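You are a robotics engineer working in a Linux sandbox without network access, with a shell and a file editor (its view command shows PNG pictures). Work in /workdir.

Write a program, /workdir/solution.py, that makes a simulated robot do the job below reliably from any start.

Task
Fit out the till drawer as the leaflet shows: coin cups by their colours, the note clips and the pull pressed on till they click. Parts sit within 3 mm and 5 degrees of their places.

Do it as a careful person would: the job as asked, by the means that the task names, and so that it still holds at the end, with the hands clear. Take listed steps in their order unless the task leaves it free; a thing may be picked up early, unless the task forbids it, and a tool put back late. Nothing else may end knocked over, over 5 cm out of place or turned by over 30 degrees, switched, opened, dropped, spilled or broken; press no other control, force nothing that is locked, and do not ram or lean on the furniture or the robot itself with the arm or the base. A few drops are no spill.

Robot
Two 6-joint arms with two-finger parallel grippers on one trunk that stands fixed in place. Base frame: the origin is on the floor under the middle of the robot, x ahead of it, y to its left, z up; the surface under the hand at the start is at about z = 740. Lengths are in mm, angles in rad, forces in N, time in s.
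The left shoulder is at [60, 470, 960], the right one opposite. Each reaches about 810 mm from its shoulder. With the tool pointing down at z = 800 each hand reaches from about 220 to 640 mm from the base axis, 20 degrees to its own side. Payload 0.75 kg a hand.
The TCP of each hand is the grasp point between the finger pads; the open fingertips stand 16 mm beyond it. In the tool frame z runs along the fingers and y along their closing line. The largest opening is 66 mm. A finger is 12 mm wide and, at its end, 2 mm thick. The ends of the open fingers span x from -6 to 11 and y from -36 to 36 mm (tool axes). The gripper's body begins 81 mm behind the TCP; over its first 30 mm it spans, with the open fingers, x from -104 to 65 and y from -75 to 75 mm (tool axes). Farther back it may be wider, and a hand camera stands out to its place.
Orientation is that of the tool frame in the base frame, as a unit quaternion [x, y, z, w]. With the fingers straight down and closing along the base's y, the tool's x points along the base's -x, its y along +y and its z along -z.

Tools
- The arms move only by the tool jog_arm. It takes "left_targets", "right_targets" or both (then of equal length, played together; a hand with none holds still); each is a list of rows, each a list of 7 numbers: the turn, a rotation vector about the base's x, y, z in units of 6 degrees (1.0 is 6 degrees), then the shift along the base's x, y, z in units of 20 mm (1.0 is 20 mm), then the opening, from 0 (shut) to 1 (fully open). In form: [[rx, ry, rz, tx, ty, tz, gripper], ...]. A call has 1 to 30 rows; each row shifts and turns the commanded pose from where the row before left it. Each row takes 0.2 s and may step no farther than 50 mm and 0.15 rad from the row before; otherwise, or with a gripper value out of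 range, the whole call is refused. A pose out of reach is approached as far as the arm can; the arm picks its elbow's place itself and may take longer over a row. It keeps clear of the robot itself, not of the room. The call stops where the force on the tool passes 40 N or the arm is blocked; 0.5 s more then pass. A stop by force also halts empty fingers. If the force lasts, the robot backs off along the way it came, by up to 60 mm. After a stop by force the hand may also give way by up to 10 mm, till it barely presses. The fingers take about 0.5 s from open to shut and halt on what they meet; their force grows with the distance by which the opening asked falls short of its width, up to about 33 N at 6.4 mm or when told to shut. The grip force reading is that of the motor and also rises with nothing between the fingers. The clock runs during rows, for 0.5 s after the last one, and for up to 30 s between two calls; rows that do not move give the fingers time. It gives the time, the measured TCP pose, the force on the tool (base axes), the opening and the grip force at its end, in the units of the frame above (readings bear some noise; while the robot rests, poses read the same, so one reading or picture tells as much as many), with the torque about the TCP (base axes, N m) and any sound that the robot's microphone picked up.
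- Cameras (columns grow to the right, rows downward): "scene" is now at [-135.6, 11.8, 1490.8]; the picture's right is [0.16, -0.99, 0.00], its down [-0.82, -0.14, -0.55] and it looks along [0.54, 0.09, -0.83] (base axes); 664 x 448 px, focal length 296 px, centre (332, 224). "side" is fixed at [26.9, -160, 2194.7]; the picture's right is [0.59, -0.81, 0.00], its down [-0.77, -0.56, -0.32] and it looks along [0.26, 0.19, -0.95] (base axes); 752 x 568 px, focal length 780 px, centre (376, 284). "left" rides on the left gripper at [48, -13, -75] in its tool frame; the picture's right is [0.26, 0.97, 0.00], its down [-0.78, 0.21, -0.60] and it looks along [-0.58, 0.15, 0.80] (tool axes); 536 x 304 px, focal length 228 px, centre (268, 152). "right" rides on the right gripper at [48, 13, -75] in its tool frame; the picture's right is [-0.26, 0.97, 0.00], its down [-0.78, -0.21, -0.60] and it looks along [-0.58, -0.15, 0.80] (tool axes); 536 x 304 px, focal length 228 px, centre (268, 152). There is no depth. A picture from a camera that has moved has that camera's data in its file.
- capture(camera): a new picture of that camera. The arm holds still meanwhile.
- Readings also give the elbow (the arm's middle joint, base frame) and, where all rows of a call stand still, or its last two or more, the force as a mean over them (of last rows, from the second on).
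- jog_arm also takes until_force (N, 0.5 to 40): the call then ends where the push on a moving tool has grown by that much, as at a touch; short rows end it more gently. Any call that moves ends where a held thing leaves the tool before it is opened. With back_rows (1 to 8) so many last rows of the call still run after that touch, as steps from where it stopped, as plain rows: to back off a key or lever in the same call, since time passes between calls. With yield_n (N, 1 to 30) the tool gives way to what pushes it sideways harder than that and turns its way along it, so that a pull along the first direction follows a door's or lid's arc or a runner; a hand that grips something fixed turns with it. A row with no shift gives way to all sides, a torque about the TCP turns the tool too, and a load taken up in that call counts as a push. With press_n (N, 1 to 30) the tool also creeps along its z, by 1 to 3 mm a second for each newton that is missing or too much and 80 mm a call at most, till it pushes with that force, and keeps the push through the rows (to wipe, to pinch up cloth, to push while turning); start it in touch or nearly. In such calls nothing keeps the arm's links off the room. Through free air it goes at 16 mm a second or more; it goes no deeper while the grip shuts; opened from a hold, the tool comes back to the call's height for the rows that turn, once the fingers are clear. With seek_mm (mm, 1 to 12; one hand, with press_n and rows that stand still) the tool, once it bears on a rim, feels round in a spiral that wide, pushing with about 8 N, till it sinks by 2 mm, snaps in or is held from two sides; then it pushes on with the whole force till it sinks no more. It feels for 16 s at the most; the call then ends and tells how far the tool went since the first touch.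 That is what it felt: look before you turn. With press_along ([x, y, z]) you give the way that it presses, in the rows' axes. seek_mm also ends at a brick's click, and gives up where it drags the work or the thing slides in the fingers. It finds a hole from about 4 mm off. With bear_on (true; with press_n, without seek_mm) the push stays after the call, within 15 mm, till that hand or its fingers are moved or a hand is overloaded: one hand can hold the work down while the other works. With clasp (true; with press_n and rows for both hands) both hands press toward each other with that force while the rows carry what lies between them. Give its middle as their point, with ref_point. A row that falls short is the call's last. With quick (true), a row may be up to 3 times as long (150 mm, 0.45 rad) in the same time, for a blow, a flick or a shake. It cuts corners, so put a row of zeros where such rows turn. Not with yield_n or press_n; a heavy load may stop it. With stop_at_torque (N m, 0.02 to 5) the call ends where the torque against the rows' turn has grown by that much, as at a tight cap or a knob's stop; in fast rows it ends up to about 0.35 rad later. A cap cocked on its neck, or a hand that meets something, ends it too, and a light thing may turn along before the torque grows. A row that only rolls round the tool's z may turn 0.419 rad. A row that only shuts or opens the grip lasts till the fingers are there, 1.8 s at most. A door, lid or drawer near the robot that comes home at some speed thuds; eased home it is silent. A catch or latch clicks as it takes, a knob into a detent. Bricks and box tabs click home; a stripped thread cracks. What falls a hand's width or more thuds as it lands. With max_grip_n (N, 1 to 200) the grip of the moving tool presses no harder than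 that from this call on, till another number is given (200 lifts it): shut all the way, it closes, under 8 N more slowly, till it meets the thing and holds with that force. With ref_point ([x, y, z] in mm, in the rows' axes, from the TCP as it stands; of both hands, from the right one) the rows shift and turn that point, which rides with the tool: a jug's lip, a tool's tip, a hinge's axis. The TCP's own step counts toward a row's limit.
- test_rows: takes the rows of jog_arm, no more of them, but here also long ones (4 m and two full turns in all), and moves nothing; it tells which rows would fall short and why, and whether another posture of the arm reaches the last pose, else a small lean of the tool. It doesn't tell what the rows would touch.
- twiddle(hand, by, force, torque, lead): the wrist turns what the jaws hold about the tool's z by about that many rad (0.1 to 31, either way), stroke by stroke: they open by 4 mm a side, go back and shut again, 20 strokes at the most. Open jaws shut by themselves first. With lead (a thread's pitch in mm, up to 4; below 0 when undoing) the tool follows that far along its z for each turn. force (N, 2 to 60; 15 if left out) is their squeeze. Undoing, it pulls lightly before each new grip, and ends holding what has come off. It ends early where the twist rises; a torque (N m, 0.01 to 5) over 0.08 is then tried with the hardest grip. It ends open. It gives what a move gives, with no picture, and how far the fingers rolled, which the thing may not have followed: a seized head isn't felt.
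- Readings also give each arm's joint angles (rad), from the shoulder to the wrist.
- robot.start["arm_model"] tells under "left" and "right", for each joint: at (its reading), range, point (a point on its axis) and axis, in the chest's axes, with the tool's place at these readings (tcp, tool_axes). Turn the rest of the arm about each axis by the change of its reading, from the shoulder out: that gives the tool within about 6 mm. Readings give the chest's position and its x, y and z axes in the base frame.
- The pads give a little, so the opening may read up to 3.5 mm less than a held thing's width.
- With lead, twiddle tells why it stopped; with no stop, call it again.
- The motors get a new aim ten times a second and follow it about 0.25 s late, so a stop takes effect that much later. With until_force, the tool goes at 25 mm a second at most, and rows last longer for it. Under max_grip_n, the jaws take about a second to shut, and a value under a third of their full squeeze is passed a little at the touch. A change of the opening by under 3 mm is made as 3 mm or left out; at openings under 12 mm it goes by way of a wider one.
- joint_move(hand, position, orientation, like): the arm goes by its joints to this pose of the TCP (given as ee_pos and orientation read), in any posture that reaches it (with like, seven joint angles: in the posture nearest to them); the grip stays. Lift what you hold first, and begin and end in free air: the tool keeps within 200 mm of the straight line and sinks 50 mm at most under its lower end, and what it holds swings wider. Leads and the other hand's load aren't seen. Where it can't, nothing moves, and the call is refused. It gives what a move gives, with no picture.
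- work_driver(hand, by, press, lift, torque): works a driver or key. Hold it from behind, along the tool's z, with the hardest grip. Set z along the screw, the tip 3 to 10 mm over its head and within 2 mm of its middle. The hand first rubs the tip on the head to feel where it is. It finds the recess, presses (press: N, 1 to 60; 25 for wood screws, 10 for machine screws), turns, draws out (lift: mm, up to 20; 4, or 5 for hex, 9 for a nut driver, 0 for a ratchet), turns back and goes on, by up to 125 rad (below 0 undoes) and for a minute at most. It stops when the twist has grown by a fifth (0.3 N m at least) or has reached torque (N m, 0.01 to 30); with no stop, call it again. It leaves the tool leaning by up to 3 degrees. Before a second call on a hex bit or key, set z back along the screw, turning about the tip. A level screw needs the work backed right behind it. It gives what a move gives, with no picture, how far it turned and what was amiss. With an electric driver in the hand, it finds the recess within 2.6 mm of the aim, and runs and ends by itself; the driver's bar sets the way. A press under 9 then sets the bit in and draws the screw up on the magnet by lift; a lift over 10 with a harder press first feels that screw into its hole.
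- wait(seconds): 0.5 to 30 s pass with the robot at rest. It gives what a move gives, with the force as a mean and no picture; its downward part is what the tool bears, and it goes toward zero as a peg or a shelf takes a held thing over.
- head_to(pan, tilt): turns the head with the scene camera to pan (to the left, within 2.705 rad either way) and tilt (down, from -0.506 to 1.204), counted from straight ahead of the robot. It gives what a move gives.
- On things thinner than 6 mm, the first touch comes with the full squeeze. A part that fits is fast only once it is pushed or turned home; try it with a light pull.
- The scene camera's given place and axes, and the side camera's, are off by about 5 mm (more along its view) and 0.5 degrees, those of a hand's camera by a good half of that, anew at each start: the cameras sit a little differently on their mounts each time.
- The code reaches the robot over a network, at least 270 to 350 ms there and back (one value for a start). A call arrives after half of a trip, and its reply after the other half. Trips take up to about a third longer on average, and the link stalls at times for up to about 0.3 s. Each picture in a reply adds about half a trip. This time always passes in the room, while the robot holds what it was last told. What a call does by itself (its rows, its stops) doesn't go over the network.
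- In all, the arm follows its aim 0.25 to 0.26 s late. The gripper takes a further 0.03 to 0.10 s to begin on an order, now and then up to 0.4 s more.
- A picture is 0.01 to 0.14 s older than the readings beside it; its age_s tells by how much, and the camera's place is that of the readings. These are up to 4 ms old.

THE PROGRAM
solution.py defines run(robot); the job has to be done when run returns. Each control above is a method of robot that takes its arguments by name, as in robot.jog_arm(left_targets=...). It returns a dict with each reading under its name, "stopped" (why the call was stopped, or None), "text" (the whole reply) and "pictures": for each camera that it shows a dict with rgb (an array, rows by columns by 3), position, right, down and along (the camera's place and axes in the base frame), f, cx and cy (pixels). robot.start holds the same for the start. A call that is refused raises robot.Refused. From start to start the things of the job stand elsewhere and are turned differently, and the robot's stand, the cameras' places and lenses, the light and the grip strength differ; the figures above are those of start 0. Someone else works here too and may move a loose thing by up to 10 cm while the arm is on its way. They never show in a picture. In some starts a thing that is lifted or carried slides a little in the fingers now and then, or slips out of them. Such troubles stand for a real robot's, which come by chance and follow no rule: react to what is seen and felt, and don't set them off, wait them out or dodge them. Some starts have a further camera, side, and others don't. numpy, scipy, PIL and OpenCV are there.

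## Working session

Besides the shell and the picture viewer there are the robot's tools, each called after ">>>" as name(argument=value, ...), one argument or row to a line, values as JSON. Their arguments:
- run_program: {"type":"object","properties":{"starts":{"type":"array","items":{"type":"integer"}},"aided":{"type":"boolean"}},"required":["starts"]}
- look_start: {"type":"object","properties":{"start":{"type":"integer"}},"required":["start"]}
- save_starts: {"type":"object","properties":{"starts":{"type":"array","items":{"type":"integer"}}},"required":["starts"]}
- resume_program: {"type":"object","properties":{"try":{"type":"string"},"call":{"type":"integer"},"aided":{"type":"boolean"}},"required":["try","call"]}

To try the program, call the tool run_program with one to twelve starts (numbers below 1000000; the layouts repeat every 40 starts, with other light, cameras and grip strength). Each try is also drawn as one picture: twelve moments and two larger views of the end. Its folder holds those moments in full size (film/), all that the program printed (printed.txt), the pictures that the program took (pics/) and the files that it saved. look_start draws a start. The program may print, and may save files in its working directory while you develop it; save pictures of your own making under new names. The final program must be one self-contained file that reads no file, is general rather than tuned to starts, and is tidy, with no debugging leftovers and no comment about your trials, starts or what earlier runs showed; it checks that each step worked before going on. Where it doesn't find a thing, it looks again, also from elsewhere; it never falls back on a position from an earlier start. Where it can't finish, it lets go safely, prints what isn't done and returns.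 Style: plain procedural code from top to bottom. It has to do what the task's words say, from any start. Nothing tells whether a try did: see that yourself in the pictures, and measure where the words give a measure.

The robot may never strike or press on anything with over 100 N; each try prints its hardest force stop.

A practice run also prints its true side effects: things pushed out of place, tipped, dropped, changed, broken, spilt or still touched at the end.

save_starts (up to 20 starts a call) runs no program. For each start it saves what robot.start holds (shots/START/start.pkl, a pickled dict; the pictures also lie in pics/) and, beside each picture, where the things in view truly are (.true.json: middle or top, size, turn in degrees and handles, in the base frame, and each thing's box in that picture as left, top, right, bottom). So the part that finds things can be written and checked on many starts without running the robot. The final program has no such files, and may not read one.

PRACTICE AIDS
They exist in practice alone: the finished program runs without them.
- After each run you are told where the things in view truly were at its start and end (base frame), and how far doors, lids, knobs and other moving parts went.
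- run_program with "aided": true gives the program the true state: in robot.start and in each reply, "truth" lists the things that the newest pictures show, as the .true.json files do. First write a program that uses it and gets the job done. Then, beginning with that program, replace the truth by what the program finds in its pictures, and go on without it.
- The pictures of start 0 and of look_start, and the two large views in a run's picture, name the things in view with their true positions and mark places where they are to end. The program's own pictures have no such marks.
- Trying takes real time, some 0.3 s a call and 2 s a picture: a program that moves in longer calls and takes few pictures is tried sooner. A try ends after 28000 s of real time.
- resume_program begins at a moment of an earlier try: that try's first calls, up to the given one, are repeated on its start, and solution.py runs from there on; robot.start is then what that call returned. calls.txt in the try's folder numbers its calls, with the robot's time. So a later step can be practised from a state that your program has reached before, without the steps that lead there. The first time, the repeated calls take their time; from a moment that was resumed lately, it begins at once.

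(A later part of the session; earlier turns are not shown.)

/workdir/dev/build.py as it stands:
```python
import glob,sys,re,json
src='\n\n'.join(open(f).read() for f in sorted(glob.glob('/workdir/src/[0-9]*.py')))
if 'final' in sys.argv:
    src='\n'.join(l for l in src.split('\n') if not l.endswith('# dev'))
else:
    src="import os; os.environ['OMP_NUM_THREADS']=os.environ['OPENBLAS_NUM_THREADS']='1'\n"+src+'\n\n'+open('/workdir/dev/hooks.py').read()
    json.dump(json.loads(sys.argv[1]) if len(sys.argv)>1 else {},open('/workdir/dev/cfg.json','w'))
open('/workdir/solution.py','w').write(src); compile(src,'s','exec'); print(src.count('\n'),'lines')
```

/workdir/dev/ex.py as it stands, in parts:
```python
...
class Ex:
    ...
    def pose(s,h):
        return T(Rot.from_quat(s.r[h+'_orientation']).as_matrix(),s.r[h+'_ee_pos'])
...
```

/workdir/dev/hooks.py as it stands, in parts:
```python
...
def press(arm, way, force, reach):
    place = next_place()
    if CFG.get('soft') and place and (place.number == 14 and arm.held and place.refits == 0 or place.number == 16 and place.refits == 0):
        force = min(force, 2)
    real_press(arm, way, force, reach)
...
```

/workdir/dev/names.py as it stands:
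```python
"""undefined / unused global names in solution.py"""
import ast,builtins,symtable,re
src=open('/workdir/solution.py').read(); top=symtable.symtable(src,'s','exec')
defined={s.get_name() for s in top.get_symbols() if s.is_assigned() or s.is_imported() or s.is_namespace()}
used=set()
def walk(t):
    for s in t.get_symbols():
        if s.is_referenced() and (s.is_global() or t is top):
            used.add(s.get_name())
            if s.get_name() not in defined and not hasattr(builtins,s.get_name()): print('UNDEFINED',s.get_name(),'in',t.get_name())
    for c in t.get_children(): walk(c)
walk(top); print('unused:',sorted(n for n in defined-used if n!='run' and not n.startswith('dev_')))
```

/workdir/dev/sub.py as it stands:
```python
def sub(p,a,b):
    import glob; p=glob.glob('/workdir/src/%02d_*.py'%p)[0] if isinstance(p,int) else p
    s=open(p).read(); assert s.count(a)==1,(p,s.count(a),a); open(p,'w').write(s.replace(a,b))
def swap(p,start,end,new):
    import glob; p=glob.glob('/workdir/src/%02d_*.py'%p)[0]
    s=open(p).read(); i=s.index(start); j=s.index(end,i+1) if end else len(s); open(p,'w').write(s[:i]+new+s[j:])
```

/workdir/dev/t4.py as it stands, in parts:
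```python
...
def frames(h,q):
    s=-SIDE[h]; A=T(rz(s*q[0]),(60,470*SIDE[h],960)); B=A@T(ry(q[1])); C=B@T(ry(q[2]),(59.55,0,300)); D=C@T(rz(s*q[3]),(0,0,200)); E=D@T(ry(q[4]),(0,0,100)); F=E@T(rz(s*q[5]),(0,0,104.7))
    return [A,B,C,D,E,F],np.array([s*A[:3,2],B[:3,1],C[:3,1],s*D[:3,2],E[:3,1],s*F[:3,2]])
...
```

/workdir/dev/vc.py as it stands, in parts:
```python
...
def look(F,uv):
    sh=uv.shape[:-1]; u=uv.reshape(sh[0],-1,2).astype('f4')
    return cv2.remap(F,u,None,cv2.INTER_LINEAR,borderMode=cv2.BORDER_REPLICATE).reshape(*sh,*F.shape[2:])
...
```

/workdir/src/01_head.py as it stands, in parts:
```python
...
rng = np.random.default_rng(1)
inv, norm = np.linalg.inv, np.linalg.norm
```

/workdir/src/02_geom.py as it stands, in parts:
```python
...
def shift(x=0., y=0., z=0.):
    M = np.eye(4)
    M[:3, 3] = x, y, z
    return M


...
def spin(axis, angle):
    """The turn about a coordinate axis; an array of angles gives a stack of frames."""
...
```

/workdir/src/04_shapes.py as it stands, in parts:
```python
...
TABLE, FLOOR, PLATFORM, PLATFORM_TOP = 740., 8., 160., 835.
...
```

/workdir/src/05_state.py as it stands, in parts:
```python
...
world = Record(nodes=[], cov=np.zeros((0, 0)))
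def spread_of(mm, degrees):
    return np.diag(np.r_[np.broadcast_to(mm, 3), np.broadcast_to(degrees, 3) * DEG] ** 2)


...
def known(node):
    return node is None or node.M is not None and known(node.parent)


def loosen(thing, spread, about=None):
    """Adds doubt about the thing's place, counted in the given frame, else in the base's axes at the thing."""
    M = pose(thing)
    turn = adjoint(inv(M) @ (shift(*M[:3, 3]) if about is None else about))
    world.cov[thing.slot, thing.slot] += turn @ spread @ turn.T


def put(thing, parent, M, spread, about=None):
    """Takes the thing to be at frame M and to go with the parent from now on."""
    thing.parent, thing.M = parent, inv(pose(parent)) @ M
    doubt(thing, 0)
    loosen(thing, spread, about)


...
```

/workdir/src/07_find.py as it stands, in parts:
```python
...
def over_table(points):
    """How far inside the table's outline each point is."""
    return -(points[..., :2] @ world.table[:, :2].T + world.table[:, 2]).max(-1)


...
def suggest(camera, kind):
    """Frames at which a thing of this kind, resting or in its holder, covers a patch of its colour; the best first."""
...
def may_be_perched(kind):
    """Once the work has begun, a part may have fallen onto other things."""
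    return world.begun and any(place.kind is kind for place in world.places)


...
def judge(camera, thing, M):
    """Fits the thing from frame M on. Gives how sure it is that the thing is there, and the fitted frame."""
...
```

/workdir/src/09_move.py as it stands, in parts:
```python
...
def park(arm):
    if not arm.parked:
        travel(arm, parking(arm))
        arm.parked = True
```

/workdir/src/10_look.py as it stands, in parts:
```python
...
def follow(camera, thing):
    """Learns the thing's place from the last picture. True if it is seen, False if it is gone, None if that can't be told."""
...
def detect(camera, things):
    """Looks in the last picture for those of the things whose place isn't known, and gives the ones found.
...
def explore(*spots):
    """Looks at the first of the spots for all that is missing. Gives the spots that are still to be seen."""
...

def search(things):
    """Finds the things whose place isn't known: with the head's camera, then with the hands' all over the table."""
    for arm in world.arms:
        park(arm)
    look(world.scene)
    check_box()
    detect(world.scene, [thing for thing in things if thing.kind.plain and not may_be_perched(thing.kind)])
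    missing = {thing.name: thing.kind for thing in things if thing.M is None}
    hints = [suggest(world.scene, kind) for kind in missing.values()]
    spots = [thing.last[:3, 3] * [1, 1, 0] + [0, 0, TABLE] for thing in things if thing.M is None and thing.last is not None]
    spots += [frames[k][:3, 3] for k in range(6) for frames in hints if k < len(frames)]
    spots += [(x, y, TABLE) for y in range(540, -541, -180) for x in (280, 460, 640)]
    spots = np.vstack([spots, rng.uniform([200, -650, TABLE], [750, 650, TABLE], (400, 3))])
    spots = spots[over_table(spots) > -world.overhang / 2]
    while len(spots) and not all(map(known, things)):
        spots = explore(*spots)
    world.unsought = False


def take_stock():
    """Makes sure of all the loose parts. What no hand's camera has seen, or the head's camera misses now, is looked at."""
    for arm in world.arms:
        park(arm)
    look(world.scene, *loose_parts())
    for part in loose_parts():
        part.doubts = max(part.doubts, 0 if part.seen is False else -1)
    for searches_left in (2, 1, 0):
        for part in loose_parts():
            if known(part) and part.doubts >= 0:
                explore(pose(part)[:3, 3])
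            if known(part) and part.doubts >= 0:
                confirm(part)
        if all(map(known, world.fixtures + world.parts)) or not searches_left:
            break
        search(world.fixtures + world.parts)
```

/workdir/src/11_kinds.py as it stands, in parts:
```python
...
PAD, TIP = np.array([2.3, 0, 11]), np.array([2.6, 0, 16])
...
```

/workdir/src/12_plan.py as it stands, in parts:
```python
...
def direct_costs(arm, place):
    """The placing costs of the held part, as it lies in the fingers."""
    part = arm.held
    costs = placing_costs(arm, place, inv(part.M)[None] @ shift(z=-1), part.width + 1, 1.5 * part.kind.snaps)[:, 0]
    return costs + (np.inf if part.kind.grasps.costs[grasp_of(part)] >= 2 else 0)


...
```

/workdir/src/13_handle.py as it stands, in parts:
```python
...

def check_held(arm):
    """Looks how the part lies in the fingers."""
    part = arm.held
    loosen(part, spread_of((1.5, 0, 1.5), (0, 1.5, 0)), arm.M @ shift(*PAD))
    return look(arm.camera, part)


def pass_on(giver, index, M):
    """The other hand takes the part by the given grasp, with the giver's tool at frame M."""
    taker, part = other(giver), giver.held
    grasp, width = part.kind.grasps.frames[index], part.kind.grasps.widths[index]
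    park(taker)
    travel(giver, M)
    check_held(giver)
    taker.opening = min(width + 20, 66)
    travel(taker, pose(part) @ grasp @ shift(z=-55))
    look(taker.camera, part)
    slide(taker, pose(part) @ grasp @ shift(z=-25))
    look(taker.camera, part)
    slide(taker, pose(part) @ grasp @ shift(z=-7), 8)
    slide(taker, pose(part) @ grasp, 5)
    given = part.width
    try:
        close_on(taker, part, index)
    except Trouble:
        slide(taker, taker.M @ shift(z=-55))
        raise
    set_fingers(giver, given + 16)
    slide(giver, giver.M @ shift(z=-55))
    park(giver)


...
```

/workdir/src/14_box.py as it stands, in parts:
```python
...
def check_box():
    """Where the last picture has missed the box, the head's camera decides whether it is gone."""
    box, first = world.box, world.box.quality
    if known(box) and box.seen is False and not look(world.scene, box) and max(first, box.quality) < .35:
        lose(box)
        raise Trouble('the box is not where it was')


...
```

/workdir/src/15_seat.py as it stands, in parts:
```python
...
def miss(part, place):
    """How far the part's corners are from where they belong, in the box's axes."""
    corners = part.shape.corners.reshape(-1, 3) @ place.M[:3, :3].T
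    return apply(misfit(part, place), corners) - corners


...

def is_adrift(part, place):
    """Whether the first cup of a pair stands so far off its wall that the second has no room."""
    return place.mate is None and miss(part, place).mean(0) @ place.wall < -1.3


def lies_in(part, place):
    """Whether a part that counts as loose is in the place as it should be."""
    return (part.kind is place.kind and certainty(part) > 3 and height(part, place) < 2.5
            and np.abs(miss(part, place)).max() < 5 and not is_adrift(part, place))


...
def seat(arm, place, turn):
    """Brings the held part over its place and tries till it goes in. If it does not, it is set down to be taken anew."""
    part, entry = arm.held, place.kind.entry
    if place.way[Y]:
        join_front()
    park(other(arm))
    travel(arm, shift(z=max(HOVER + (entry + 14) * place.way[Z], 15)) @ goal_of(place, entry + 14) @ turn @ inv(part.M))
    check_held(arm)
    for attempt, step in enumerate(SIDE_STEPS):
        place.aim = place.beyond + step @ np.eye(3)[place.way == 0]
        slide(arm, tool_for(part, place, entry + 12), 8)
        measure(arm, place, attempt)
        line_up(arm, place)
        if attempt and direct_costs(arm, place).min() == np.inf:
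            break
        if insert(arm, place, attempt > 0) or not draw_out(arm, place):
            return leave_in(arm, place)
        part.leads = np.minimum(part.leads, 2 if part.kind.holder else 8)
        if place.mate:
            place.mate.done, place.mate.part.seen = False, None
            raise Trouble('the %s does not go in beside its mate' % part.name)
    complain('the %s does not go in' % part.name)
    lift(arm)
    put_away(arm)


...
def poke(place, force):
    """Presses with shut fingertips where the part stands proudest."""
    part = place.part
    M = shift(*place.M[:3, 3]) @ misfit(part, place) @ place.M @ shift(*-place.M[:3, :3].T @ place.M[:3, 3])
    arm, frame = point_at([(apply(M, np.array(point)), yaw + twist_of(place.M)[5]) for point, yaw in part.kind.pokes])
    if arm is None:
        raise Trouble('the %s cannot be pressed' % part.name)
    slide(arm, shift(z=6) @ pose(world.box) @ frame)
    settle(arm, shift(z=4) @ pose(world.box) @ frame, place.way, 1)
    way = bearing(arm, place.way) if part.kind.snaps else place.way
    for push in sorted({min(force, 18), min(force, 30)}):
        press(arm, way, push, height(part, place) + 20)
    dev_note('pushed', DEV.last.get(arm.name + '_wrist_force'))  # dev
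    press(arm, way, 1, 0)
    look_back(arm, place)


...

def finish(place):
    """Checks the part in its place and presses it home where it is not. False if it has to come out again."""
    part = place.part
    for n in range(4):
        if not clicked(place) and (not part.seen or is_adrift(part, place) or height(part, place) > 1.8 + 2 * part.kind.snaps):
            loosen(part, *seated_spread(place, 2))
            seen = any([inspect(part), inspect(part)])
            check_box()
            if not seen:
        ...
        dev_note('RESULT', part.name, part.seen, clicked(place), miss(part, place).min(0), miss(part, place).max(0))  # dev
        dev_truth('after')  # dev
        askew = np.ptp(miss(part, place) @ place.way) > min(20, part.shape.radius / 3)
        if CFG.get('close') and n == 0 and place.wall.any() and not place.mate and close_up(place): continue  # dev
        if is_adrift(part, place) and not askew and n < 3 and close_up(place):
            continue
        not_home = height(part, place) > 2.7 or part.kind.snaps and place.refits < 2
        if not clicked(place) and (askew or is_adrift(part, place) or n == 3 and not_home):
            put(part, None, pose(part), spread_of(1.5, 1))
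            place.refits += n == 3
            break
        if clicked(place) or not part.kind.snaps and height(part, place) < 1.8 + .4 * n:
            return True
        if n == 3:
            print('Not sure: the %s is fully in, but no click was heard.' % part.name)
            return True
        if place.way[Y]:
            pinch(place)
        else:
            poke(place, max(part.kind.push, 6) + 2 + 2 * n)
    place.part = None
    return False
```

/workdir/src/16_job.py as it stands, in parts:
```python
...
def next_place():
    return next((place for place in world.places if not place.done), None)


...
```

```bash
cd /workdir; rm -f runs/*/v/*.png; rm -f runs/*/ck_*.pkl runs/*/ck_*.t; du -sh runs; cd dev; python3 - <<'EOF'
from sub import *
# neighbours are checked before anything goes in beside them
sub(16, """        if arm is None:
            return False
        part = arm.held
""", """        if arm is None or next_place() is not place:
            return False
        part = arm.held
""")
swap(15, "def is_adrift(", "def lies_in(", '''def filled_beside(place):
    """The place of the second cup of a pair, if that cup is in."""
    return next((second for second in world.places if second.mate is place and second.part is not None), None)


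def is_adrift(part, place):
    """Whether the first cup of a pair stands so far off its wall that the second has no room."""
    return place.mate is None and filled_beside(place) is None and miss(part, place).mean(0) @ place.wall < -1.3


''')
sub(15, """def finish(place):""", '''def vacate(place):
    """The part no longer counts as seated. Cups go in by pairs and in order, so the second has to come out with the first."""
    for emptied in filter(None, [filled_beside(place), place]):
        if known(emptied.part):
            put(emptied.part, None, pose(emptied.part), spread_of(1.5, 1))
        emptied.part, emptied.done = None, False


def finish(place):''')
sub(15, """            put(part, None, pose(part), spread_of(1.5, 1))
            place.refits""", """            place.refits""")
sub(15, """    place.part = None
    return False
""", """    vacate(place)
    return False
""")
sub(15, """        if attempt and direct_costs(arm, place).min() == np.inf:
            break
""", """        unseen = part.seen is False
        if unseen and not check_held(arm) or (attempt or unseen) and direct_costs(arm, place).min() == np.inf:
            break
        if unseen:
            continue
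""")
swap(13, "def check_held(", "def pass_on(", '''def check_held(arm):
    """Looks how the part lies in the fingers. If it is missed, it may have turned far between the pads."""
    part, pads = arm.held, shift(*PAD)
    loosen(part, spread_of((1.5, 0, 1.5), (0, 1.5, 0)), arm.M @ pads)
    if look(arm.camera, part) is False:
        turned = arm.M @ pads @ spin(Y, np.linspace(-2, 2, 27)) @ inv(pads) @ part.M
        score, M = max((judge(arm.camera, part, M) for M in turned), key=lambda find: find[0])
        if score > part.kind.sure:
            put(part, arm, M, spread_of(2, 2))
            part.seen = follow(arm.camera, part)
    return part.seen


''')
swap(10, "def search(", "def take_stock(", '''def look_where_lost(things, times):
    for thing in things * times:
        if thing.M is None and thing.last is not None:
            explore(thing.last[:3, 3] * [1, 1, 0] + [0, 0, TABLE])


def search(things):
    """Finds the things whose place isn't known: with the head's camera, then with the hands' all over the table."""
    for arm in world.arms:
        park(arm)
    look(world.scene)
    check_box()
    detect(world.scene, [thing for thing in things if thing.kind.plain and not may_be_perched(thing.kind)])
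    look_where_lost(things, 2)
    missing = {thing.name: thing.kind for thing in things if thing.M is None}
    hints = [suggest(world.scene, kind) for kind in missing.values()]
    spots = [frames[k][:3, 3] for k in range(6) for frames in hints if k < len(frames)]
    spots += [(x, y, TABLE) for y in range(540, -541, -180) for x in (280, 460, 640)]
    spots = np.vstack([spots, rng.uniform([200, -650, TABLE], [750, 650, TABLE], (400, 3))])
    spots = spots[over_table(spots) > -world.overhang / 2]
    while len(spots) and not all(map(known, things)):
        spots = explore(*spots)
    look_where_lost(things, 3)
    world.unsought = False


''')
EOF
cat ../src/01_head.py; sed -n '/^def in_line_with/,$p' ../src/06_edges.py; cat ../src/09_move.py
```

```text
629M	runs
"""Fits out the till drawer: long dividers, short dividers, front, coin cups, note clips, pull.

Every thing is a set of convex pieces. Its edges are fitted to the pictures, and one Kalman filter
keeps the places of all things together with the errors of the joints and of the cameras' mounts.
Each part is taken, passed from hand to hand where one hand cannot do it all, seated, and checked.
Lengths are in mm and angles in rad; a frame is a 4 x 4 matrix; a twist is (shift, rotation vector).
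"""
from types import SimpleNamespace as Record

import cv2
import numpy as np
from scipy.spatial import ConvexHull
from scipy.spatial.distance import cdist
from scipy.spatial.transform import Rotation

cv2.setNumThreads(1)
X, Y, Z = 0, 1, 2
DEG = np.pi / 180
rng = np.random.default_rng(1)
inv, norm = np.linalg.inv, np.linalg.norm
def in_line_with(shape, M, bodies):
    """Those bodies that may hide the shape or stand behind it."""
    def cone(shape, M):
        middle = apply(M, shape.middle)
        return unit(middle), np.pi if norm(middle) < shape.radius else np.arcsin(shape.radius / norm(middle))
    axis, width = cone(shape, M)
    cones = [cone(*body) for body in bodies]
    return [body for body, (a, w) in zip(bodies, cones) if np.arccos(np.clip(a @ axis, -1, 1)) < w + width + .1]


def bodies_in_view(camera, but=None):
    """All known bodies as (shape, frame in the camera), but for one thing and what is in it."""
    bodies = [(node.shape, pose(node)) for node in world.nodes if node.shape is not None and known(node)
              and node is not camera.parent and (but is None or node is not but and node.parent is not but)]
    bodies += [body for arm in world.arms if arm is not camera.parent for body in limbs(arm)]
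    view = inv(pose(camera))
    return [(shape, view @ M) for shape, M in bodies]


def neighbours(camera, thing, M):
    """The bodies that matter to the look of a thing at frame M in the camera."""
    contents = [(node.shape, M @ node.M) for node in world.nodes if node.parent is thing]
    return in_line_with(thing.shape, M, bodies_in_view(camera, thing)) + contents


def match(camera, thing, M=None, spread=None):
    """Fits the thing in the camera's last picture, from where it is expected or from frame M on."""
    view = inv(pose(camera))
    M = view @ (pose(thing) if M is None else M)
    spread = relation(thing, camera)[1] if spread is None else spread
    return fit_edges(camera.pic, thing.shape, M, spread, neighbours(camera, thing, M), view[:3, Z])
# ---------------------------------------------------------------- moving the arms

# For each joint: by how many rad friction holds it back, and how many N mm a rad of lag gives.
FRICTION, STIFFNESS = np.array([5, 10.5, 6, 2.5, 2.5, 3.5]) / 1000, np.array([90, 200, 200, 55, 108, 30]) * 1000


class Trouble(Exception):
    """Something did not go as it should."""


def complain(trouble):
    dev_note('TROUBLE', trouble)  # dev
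    if str(trouble) != world.last_trouble:
        print('Trouble:', trouble)
    world.last_trouble = str(trouble)


def lose(thing):
    """Forgets where a thing is."""
    thing.last, arm = pose(thing), arm_of(thing)
    thing.parent, thing.M, world.unsought = None, None, True
    if arm:
        arm.held = None


def start_anew(arm):
    """Counts from where the arm stands, as the aim of its motors is no longer known."""
    arm.want, arm.aim, arm.synced = arm.q, arm.q + arm.sag + FRICTION * arm.way, False


def send(*moves, **options):
    """Plays rows; each move is (arm, rows)."""
    count = max(len(rows) for _, rows in moves)
    try:
        reply = world.robot.jog_arm(**{arm.name + '_targets': rows + standing(arm, count - len(rows))[1] for arm, rows in moves}, **options)
    except world.robot.Refused as refusal:
        reply = dict(stopped=str(refusal))
        dev_note('MARK', 'REFUSED', refusal)  # dev
    else:
        take_readings(reply)
    short = 'out of reach' in reply.get('text', '')
    far_off = short and any(norm(gap(arm.M, wanted(arm))[:3]) > 15 for arm, _ in moves)
    for arm, _ in moves:
        if reply['stopped'] or short or 'press_n' in options:
            start_anew(arm)
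    for arm in world.arms:
        if arm.held and arm.width < arm.held.width - 1.5:
            lose(arm.held)
            raise Trouble('a part slipped out of the fingers')
    if (reply['stopped'] or far_off) and 'press_n' not in options:
        raise Trouble(reply['stopped'] or 'a hand cannot reach that far')


def rows_to(arm, aims):
    """The rows that give the joints these aims, one after the other."""
    frames, rows = forward(arm.side, np.transpose([arm.aim, *aims])), []
    for twist in map(gap, frames, frames[1:]):
        count = int(max(norm(twist[:3]) / 49, norm(twist[3:]) / .148)) + 1
        rows += count * [[*twist[3:] / count / (6 * DEG), *twist[:3] / count / 20, arm.opening / 66]]
    arm.aim, arm.parked = aims[-1], False
    return rows


def rows_along(arm, path):
    """The rows that lead the joints through a path. Their aims run ahead by what friction and weight take from them."""
    aims = []
    for q in path - arm.offset - arm.slack:
        arm.way, arm.want = np.clip(arm.way + (q - arm.want) / .0005, -1, 1), q
        aims.append(q + arm.sag + FRICTION * arm.way)
    return rows_to(arm, aims)


def pad_levers(arm):
    return joint_twists(arm.side, arm.q, apply(forward(arm.side, arm.q), PAD))[:3]


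def shove(arm, force):
    """The move that lets a tool, where it is held up, bear with a force for a moment."""
    step = force @ pad_levers(arm) / STIFFNESS
    return arm, rows_to(arm, arm.aim + np.outer([.33, .67, 1, 1, 1, .67, .33, 0], step))


def bearing(arm, way):
    """The direction in which the soft arm must be led, where its tool is held up, to bear straight along the way."""
    return unit(pad_levers(arm) @ (way @ pad_levers(arm) / STIFFNESS))


def learn_sag(arm, share):
    """Takes that share of the joints' miss for sag."""
    missed = share * (arm.want - arm.q)
    arm.want, arm.sag = arm.want - missed, arm.sag + missed


def jog(arm, path, learning=1., **options):
    """Goes through a path of the joints."""
    rows = rows_along(arm, path)
    for k in range(0, len(rows), 30):
        send((arm, rows[k:k + 30]), **options)
    dev_jog(arm, not learning)  # dev
    learn_sag(arm, learning)


def standing(arm, count=1):
    return arm, count * [[0] * 6 + [arm.opening / 66]]


def set_fingers(arm, opening, **options):
    arm.opening = min(opening, 66.)
    send(standing(arm), **options)


def press(arm, way, force, reach):
    """Goes on along a direction, by that many mm or so, till the tool pushes with the force."""
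    ahead = forward(arm.side, backward(arm.side, shift(*20 * way) @ arm.M) - arm.offset - arm.slack)
    way = unit(gap(forward(arm.side, arm.q), ahead)[:3])
    send(standing(arm, min(30, 8 + int(reach / 3))), press_n=force, press_along=way.tolist())


def paced(side, path, pace):
    """Cuts a path into rows of about that many mm, with a gentle start and end."""
    frames = forward(side, path.T)
    done = np.cumsum([0] + [max(norm(twist[:3]), 300 * norm(twist[3:]), 1e-6) for twist in map(gap, frames, frames[1:])])
    steps = np.r_[.5, np.ones(int(done[-1] / pace)), .5]
    return np.transpose([np.interp(np.cumsum(steps) / steps.sum() * done[-1], done, q) for q in path.T])


def between(start, goal, count=12):
    twist, shares = gap(start, goal), np.linspace(0, 1, count)[:, None]
    frames = np.tile(start, (count, 1, 1))
    frames[:, :3, :3] = Rotation.from_rotvec(shares * twist[3:]).as_matrix() @ start[:3, :3]
    frames[:, :3, 3] += shares * twist[:3]
    return frames


def wanted(arm):
    """The tool frame that was last asked for; in free air, the one that was reached."""
    return forward(arm.side, arm.want + arm.offset + arm.slack)


def slide(arm, M, pace=12, **options):
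    """Leads the tool straight to a frame."""
    path = backward(arm.side, between(wanted(arm), M))
    if np.abs(np.diff(path, axis=0)).max() > .4:
        raise Trouble('the wrist would have to turn over')
    jog(arm, paced(arm.side, np.clip(path, JOINT_LOW - .1, JOINT_HIGH + .1), pace), **options)


def settle(arm, M, way, learning):
    """Draws back and comes to a tool frame along a direction, so that each joint has taken up its friction."""
    if norm(gap(arm.M, M) * [1, 1, 1, 150, 150, 150]) > 80:
        raise Trouble('the hand is too far from where it should be')
    q = backward(arm.side, M)
    back = backward(arm.side, shift(*-14 * way) @ M) - q
    back = np.copysign(np.maximum(np.abs(back), [.012, .022, .018, .016, .016, .02]), back)
    jog(arm, q + np.outer([1, *np.linspace(1, 0, 8)], back), learning)


def lift(arm, height=HOVER):
    slide(arm, shift(z=height) @ arm.M, 15)


def keeps_over_table(arm, path):
    """Whether a held part comes no nearer to the table's edge on the way than it has to."""
    inside = over_table((forward(arm.side, path.T) @ arm.held.M)[:, :3, 3]) if arm.held else [np.inf]
    return min(inside) > min(inside[0], inside[-1], 100) - 8


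def route(arm, goal):
    """A path of the joints that keeps clear of everything."""
    start = backward(arm.side, arm.M)
    ends = arm_room(arm, np.array([start, goal]))
    for attempt in range(60):
        stops = [start, goal]
        if attempt:
            rise = shift(*rng.normal(size=2) * 2 * attempt, rng.uniform(15, 40 + 12 * min(attempt, 16)))
            first, last = (backward(arm.side, rise @ forward(arm.side, q)) for q in stops)
            middle = (first + last) / 2 + rng.normal(size=6) * min(.015 * attempt, .5)
            stops[1:1] = np.clip([first, middle, last], np.maximum(JOINT_LOW, [-9, -9, .65, -9, -9, -9]), JOINT_HIGH)
        path = np.vstack([np.linspace(a, b, 10) for a, b in zip(stops, stops[1:])])
        probes = paced(arm.side, path, 25)
        ahead = 25 * np.arange(len(probes))
        needed = np.minimum(20, np.minimum(ends[0] + .1 * ahead, ends[1] + .1 * ahead[::-1]) - 2)
        if (attempt > 30 or keeps_over_table(arm, path)) and (arm_room(arm, probes) > needed).all():
            return path
    raise Trouble('no clear way for the %s arm' % arm.name)


def joint_move(arm, M):
    """After this, the aim that the motors follow is known."""
    aim, before = backward(arm.side, M), arm.q
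    try:
        take_readings(world.robot.joint_move(hand=arm.name, position=M[:3, 3].tolist(), like=np.insert(aim, 2, 0).tolist(),
                                             orientation=Rotation.from_matrix(M[:3, :3]).as_quat().tolist()))
    except world.robot.Refused:
        return
    arm.aim, arm.want, arm.way, arm.synced = aim, arm.q, np.clip((arm.q - before) / .005, -1, 1), True
    arm.sag = arm.aim - arm.q - FRICTION * arm.way


def travel(arm, M):
    if not arm.synced:
        joint_move(arm, shift(z=8) @ forward(arm.side, arm.q))
    jog(arm, paced(arm.side, route(arm, backward(arm.side, M)), 32 if arm.held else 42))


def parking(arm):
    return shift(330, 560 * arm.side, 1000) @ spin(Z, 30 * DEG * arm.side) @ spin(Y, np.pi)


def park(arm):
    if not arm.parked:
        travel(arm, parking(arm))
        arm.parked = True
```

```bash
cd /workdir && ls src dev && wc -l src/* && python3 dev/build.py final && cd dev && python3 names.py; cd .. && python3 -m pyflakes solution.py 2>&1 | head; wc solution.py
```

```text
dev:
__pycache__
build.py
cfg.json
ck.py
e1.py
e2.py
e3.py
e30.py
e31.py
e32.py
e33.py
e34.py
ex.py
exp.py
fake.py
finger.pkl
found9.pkl
hooks.py
jg.py
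kin.py
lib.py
mkck.py
models.py
mont.py
mv.py
names.py
ov.py
p1.py
p2.py
p3.py
pm.py
rp.py
shapefit.py
shapes1.pkl
st.py
sub.py
t1.py
t10.py
t11.py
t12.py
t13.py
t14.py
t15.py
t16.py
t17.py
t2.py
t20.py
t21.py
t22.py
t23.py
t24.py
t25.py
t3.py
t30.py
t31.py
t32.py
t33.py
t34.py
t4.py
t40.py
t41.py
t42.py
t5.py
t50.py
t51.py
t52.py
t53.py
t54.py
t55.py
t56.py
t57.py
t6.py
t60.py
t61.py
t62.py
t63.py
t64.py
t65.py
t7.py
t70.py
t71.py
t72.py
t73.py
t8.py
t80.py
t81.py
t82.py
t83.py
t84.py
t85.py
t86.py
t87.py
t9.py
top.py
tr.sh
vc.py
views58.pkl

src:
01_head.py
02_geom.py
03_solid.py
04_shapes.py
05_state.py
06_edges.py
07_find.py
08_reach.py
09_move.py
10_look.py
11_kinds.py
12_plan.py
13_handle.py
14_box.py
15_seat.py
16_job.py
    20 src/01_head.py
    93 src/02_geom.py
   112 src/03_solid.py
    89 src/04_shapes.py
   124 src/05_state.py
   170 src/06_edges.py
   260 src/07_find.py
   113 src/08_reach.py
   213 src/09_move.py
   348 src/10_look.py
   112 src/11_kinds.py
   126 src/12_plan.py
   246 src/13_handle.py
   199 src/14_box.py
   398 src/15_seat.py
   175 src/16_job.py
  2798 total
2788 lines
unused: []
python3.13: No module named pyflakes
  2788  17325 133522 solution.py
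```

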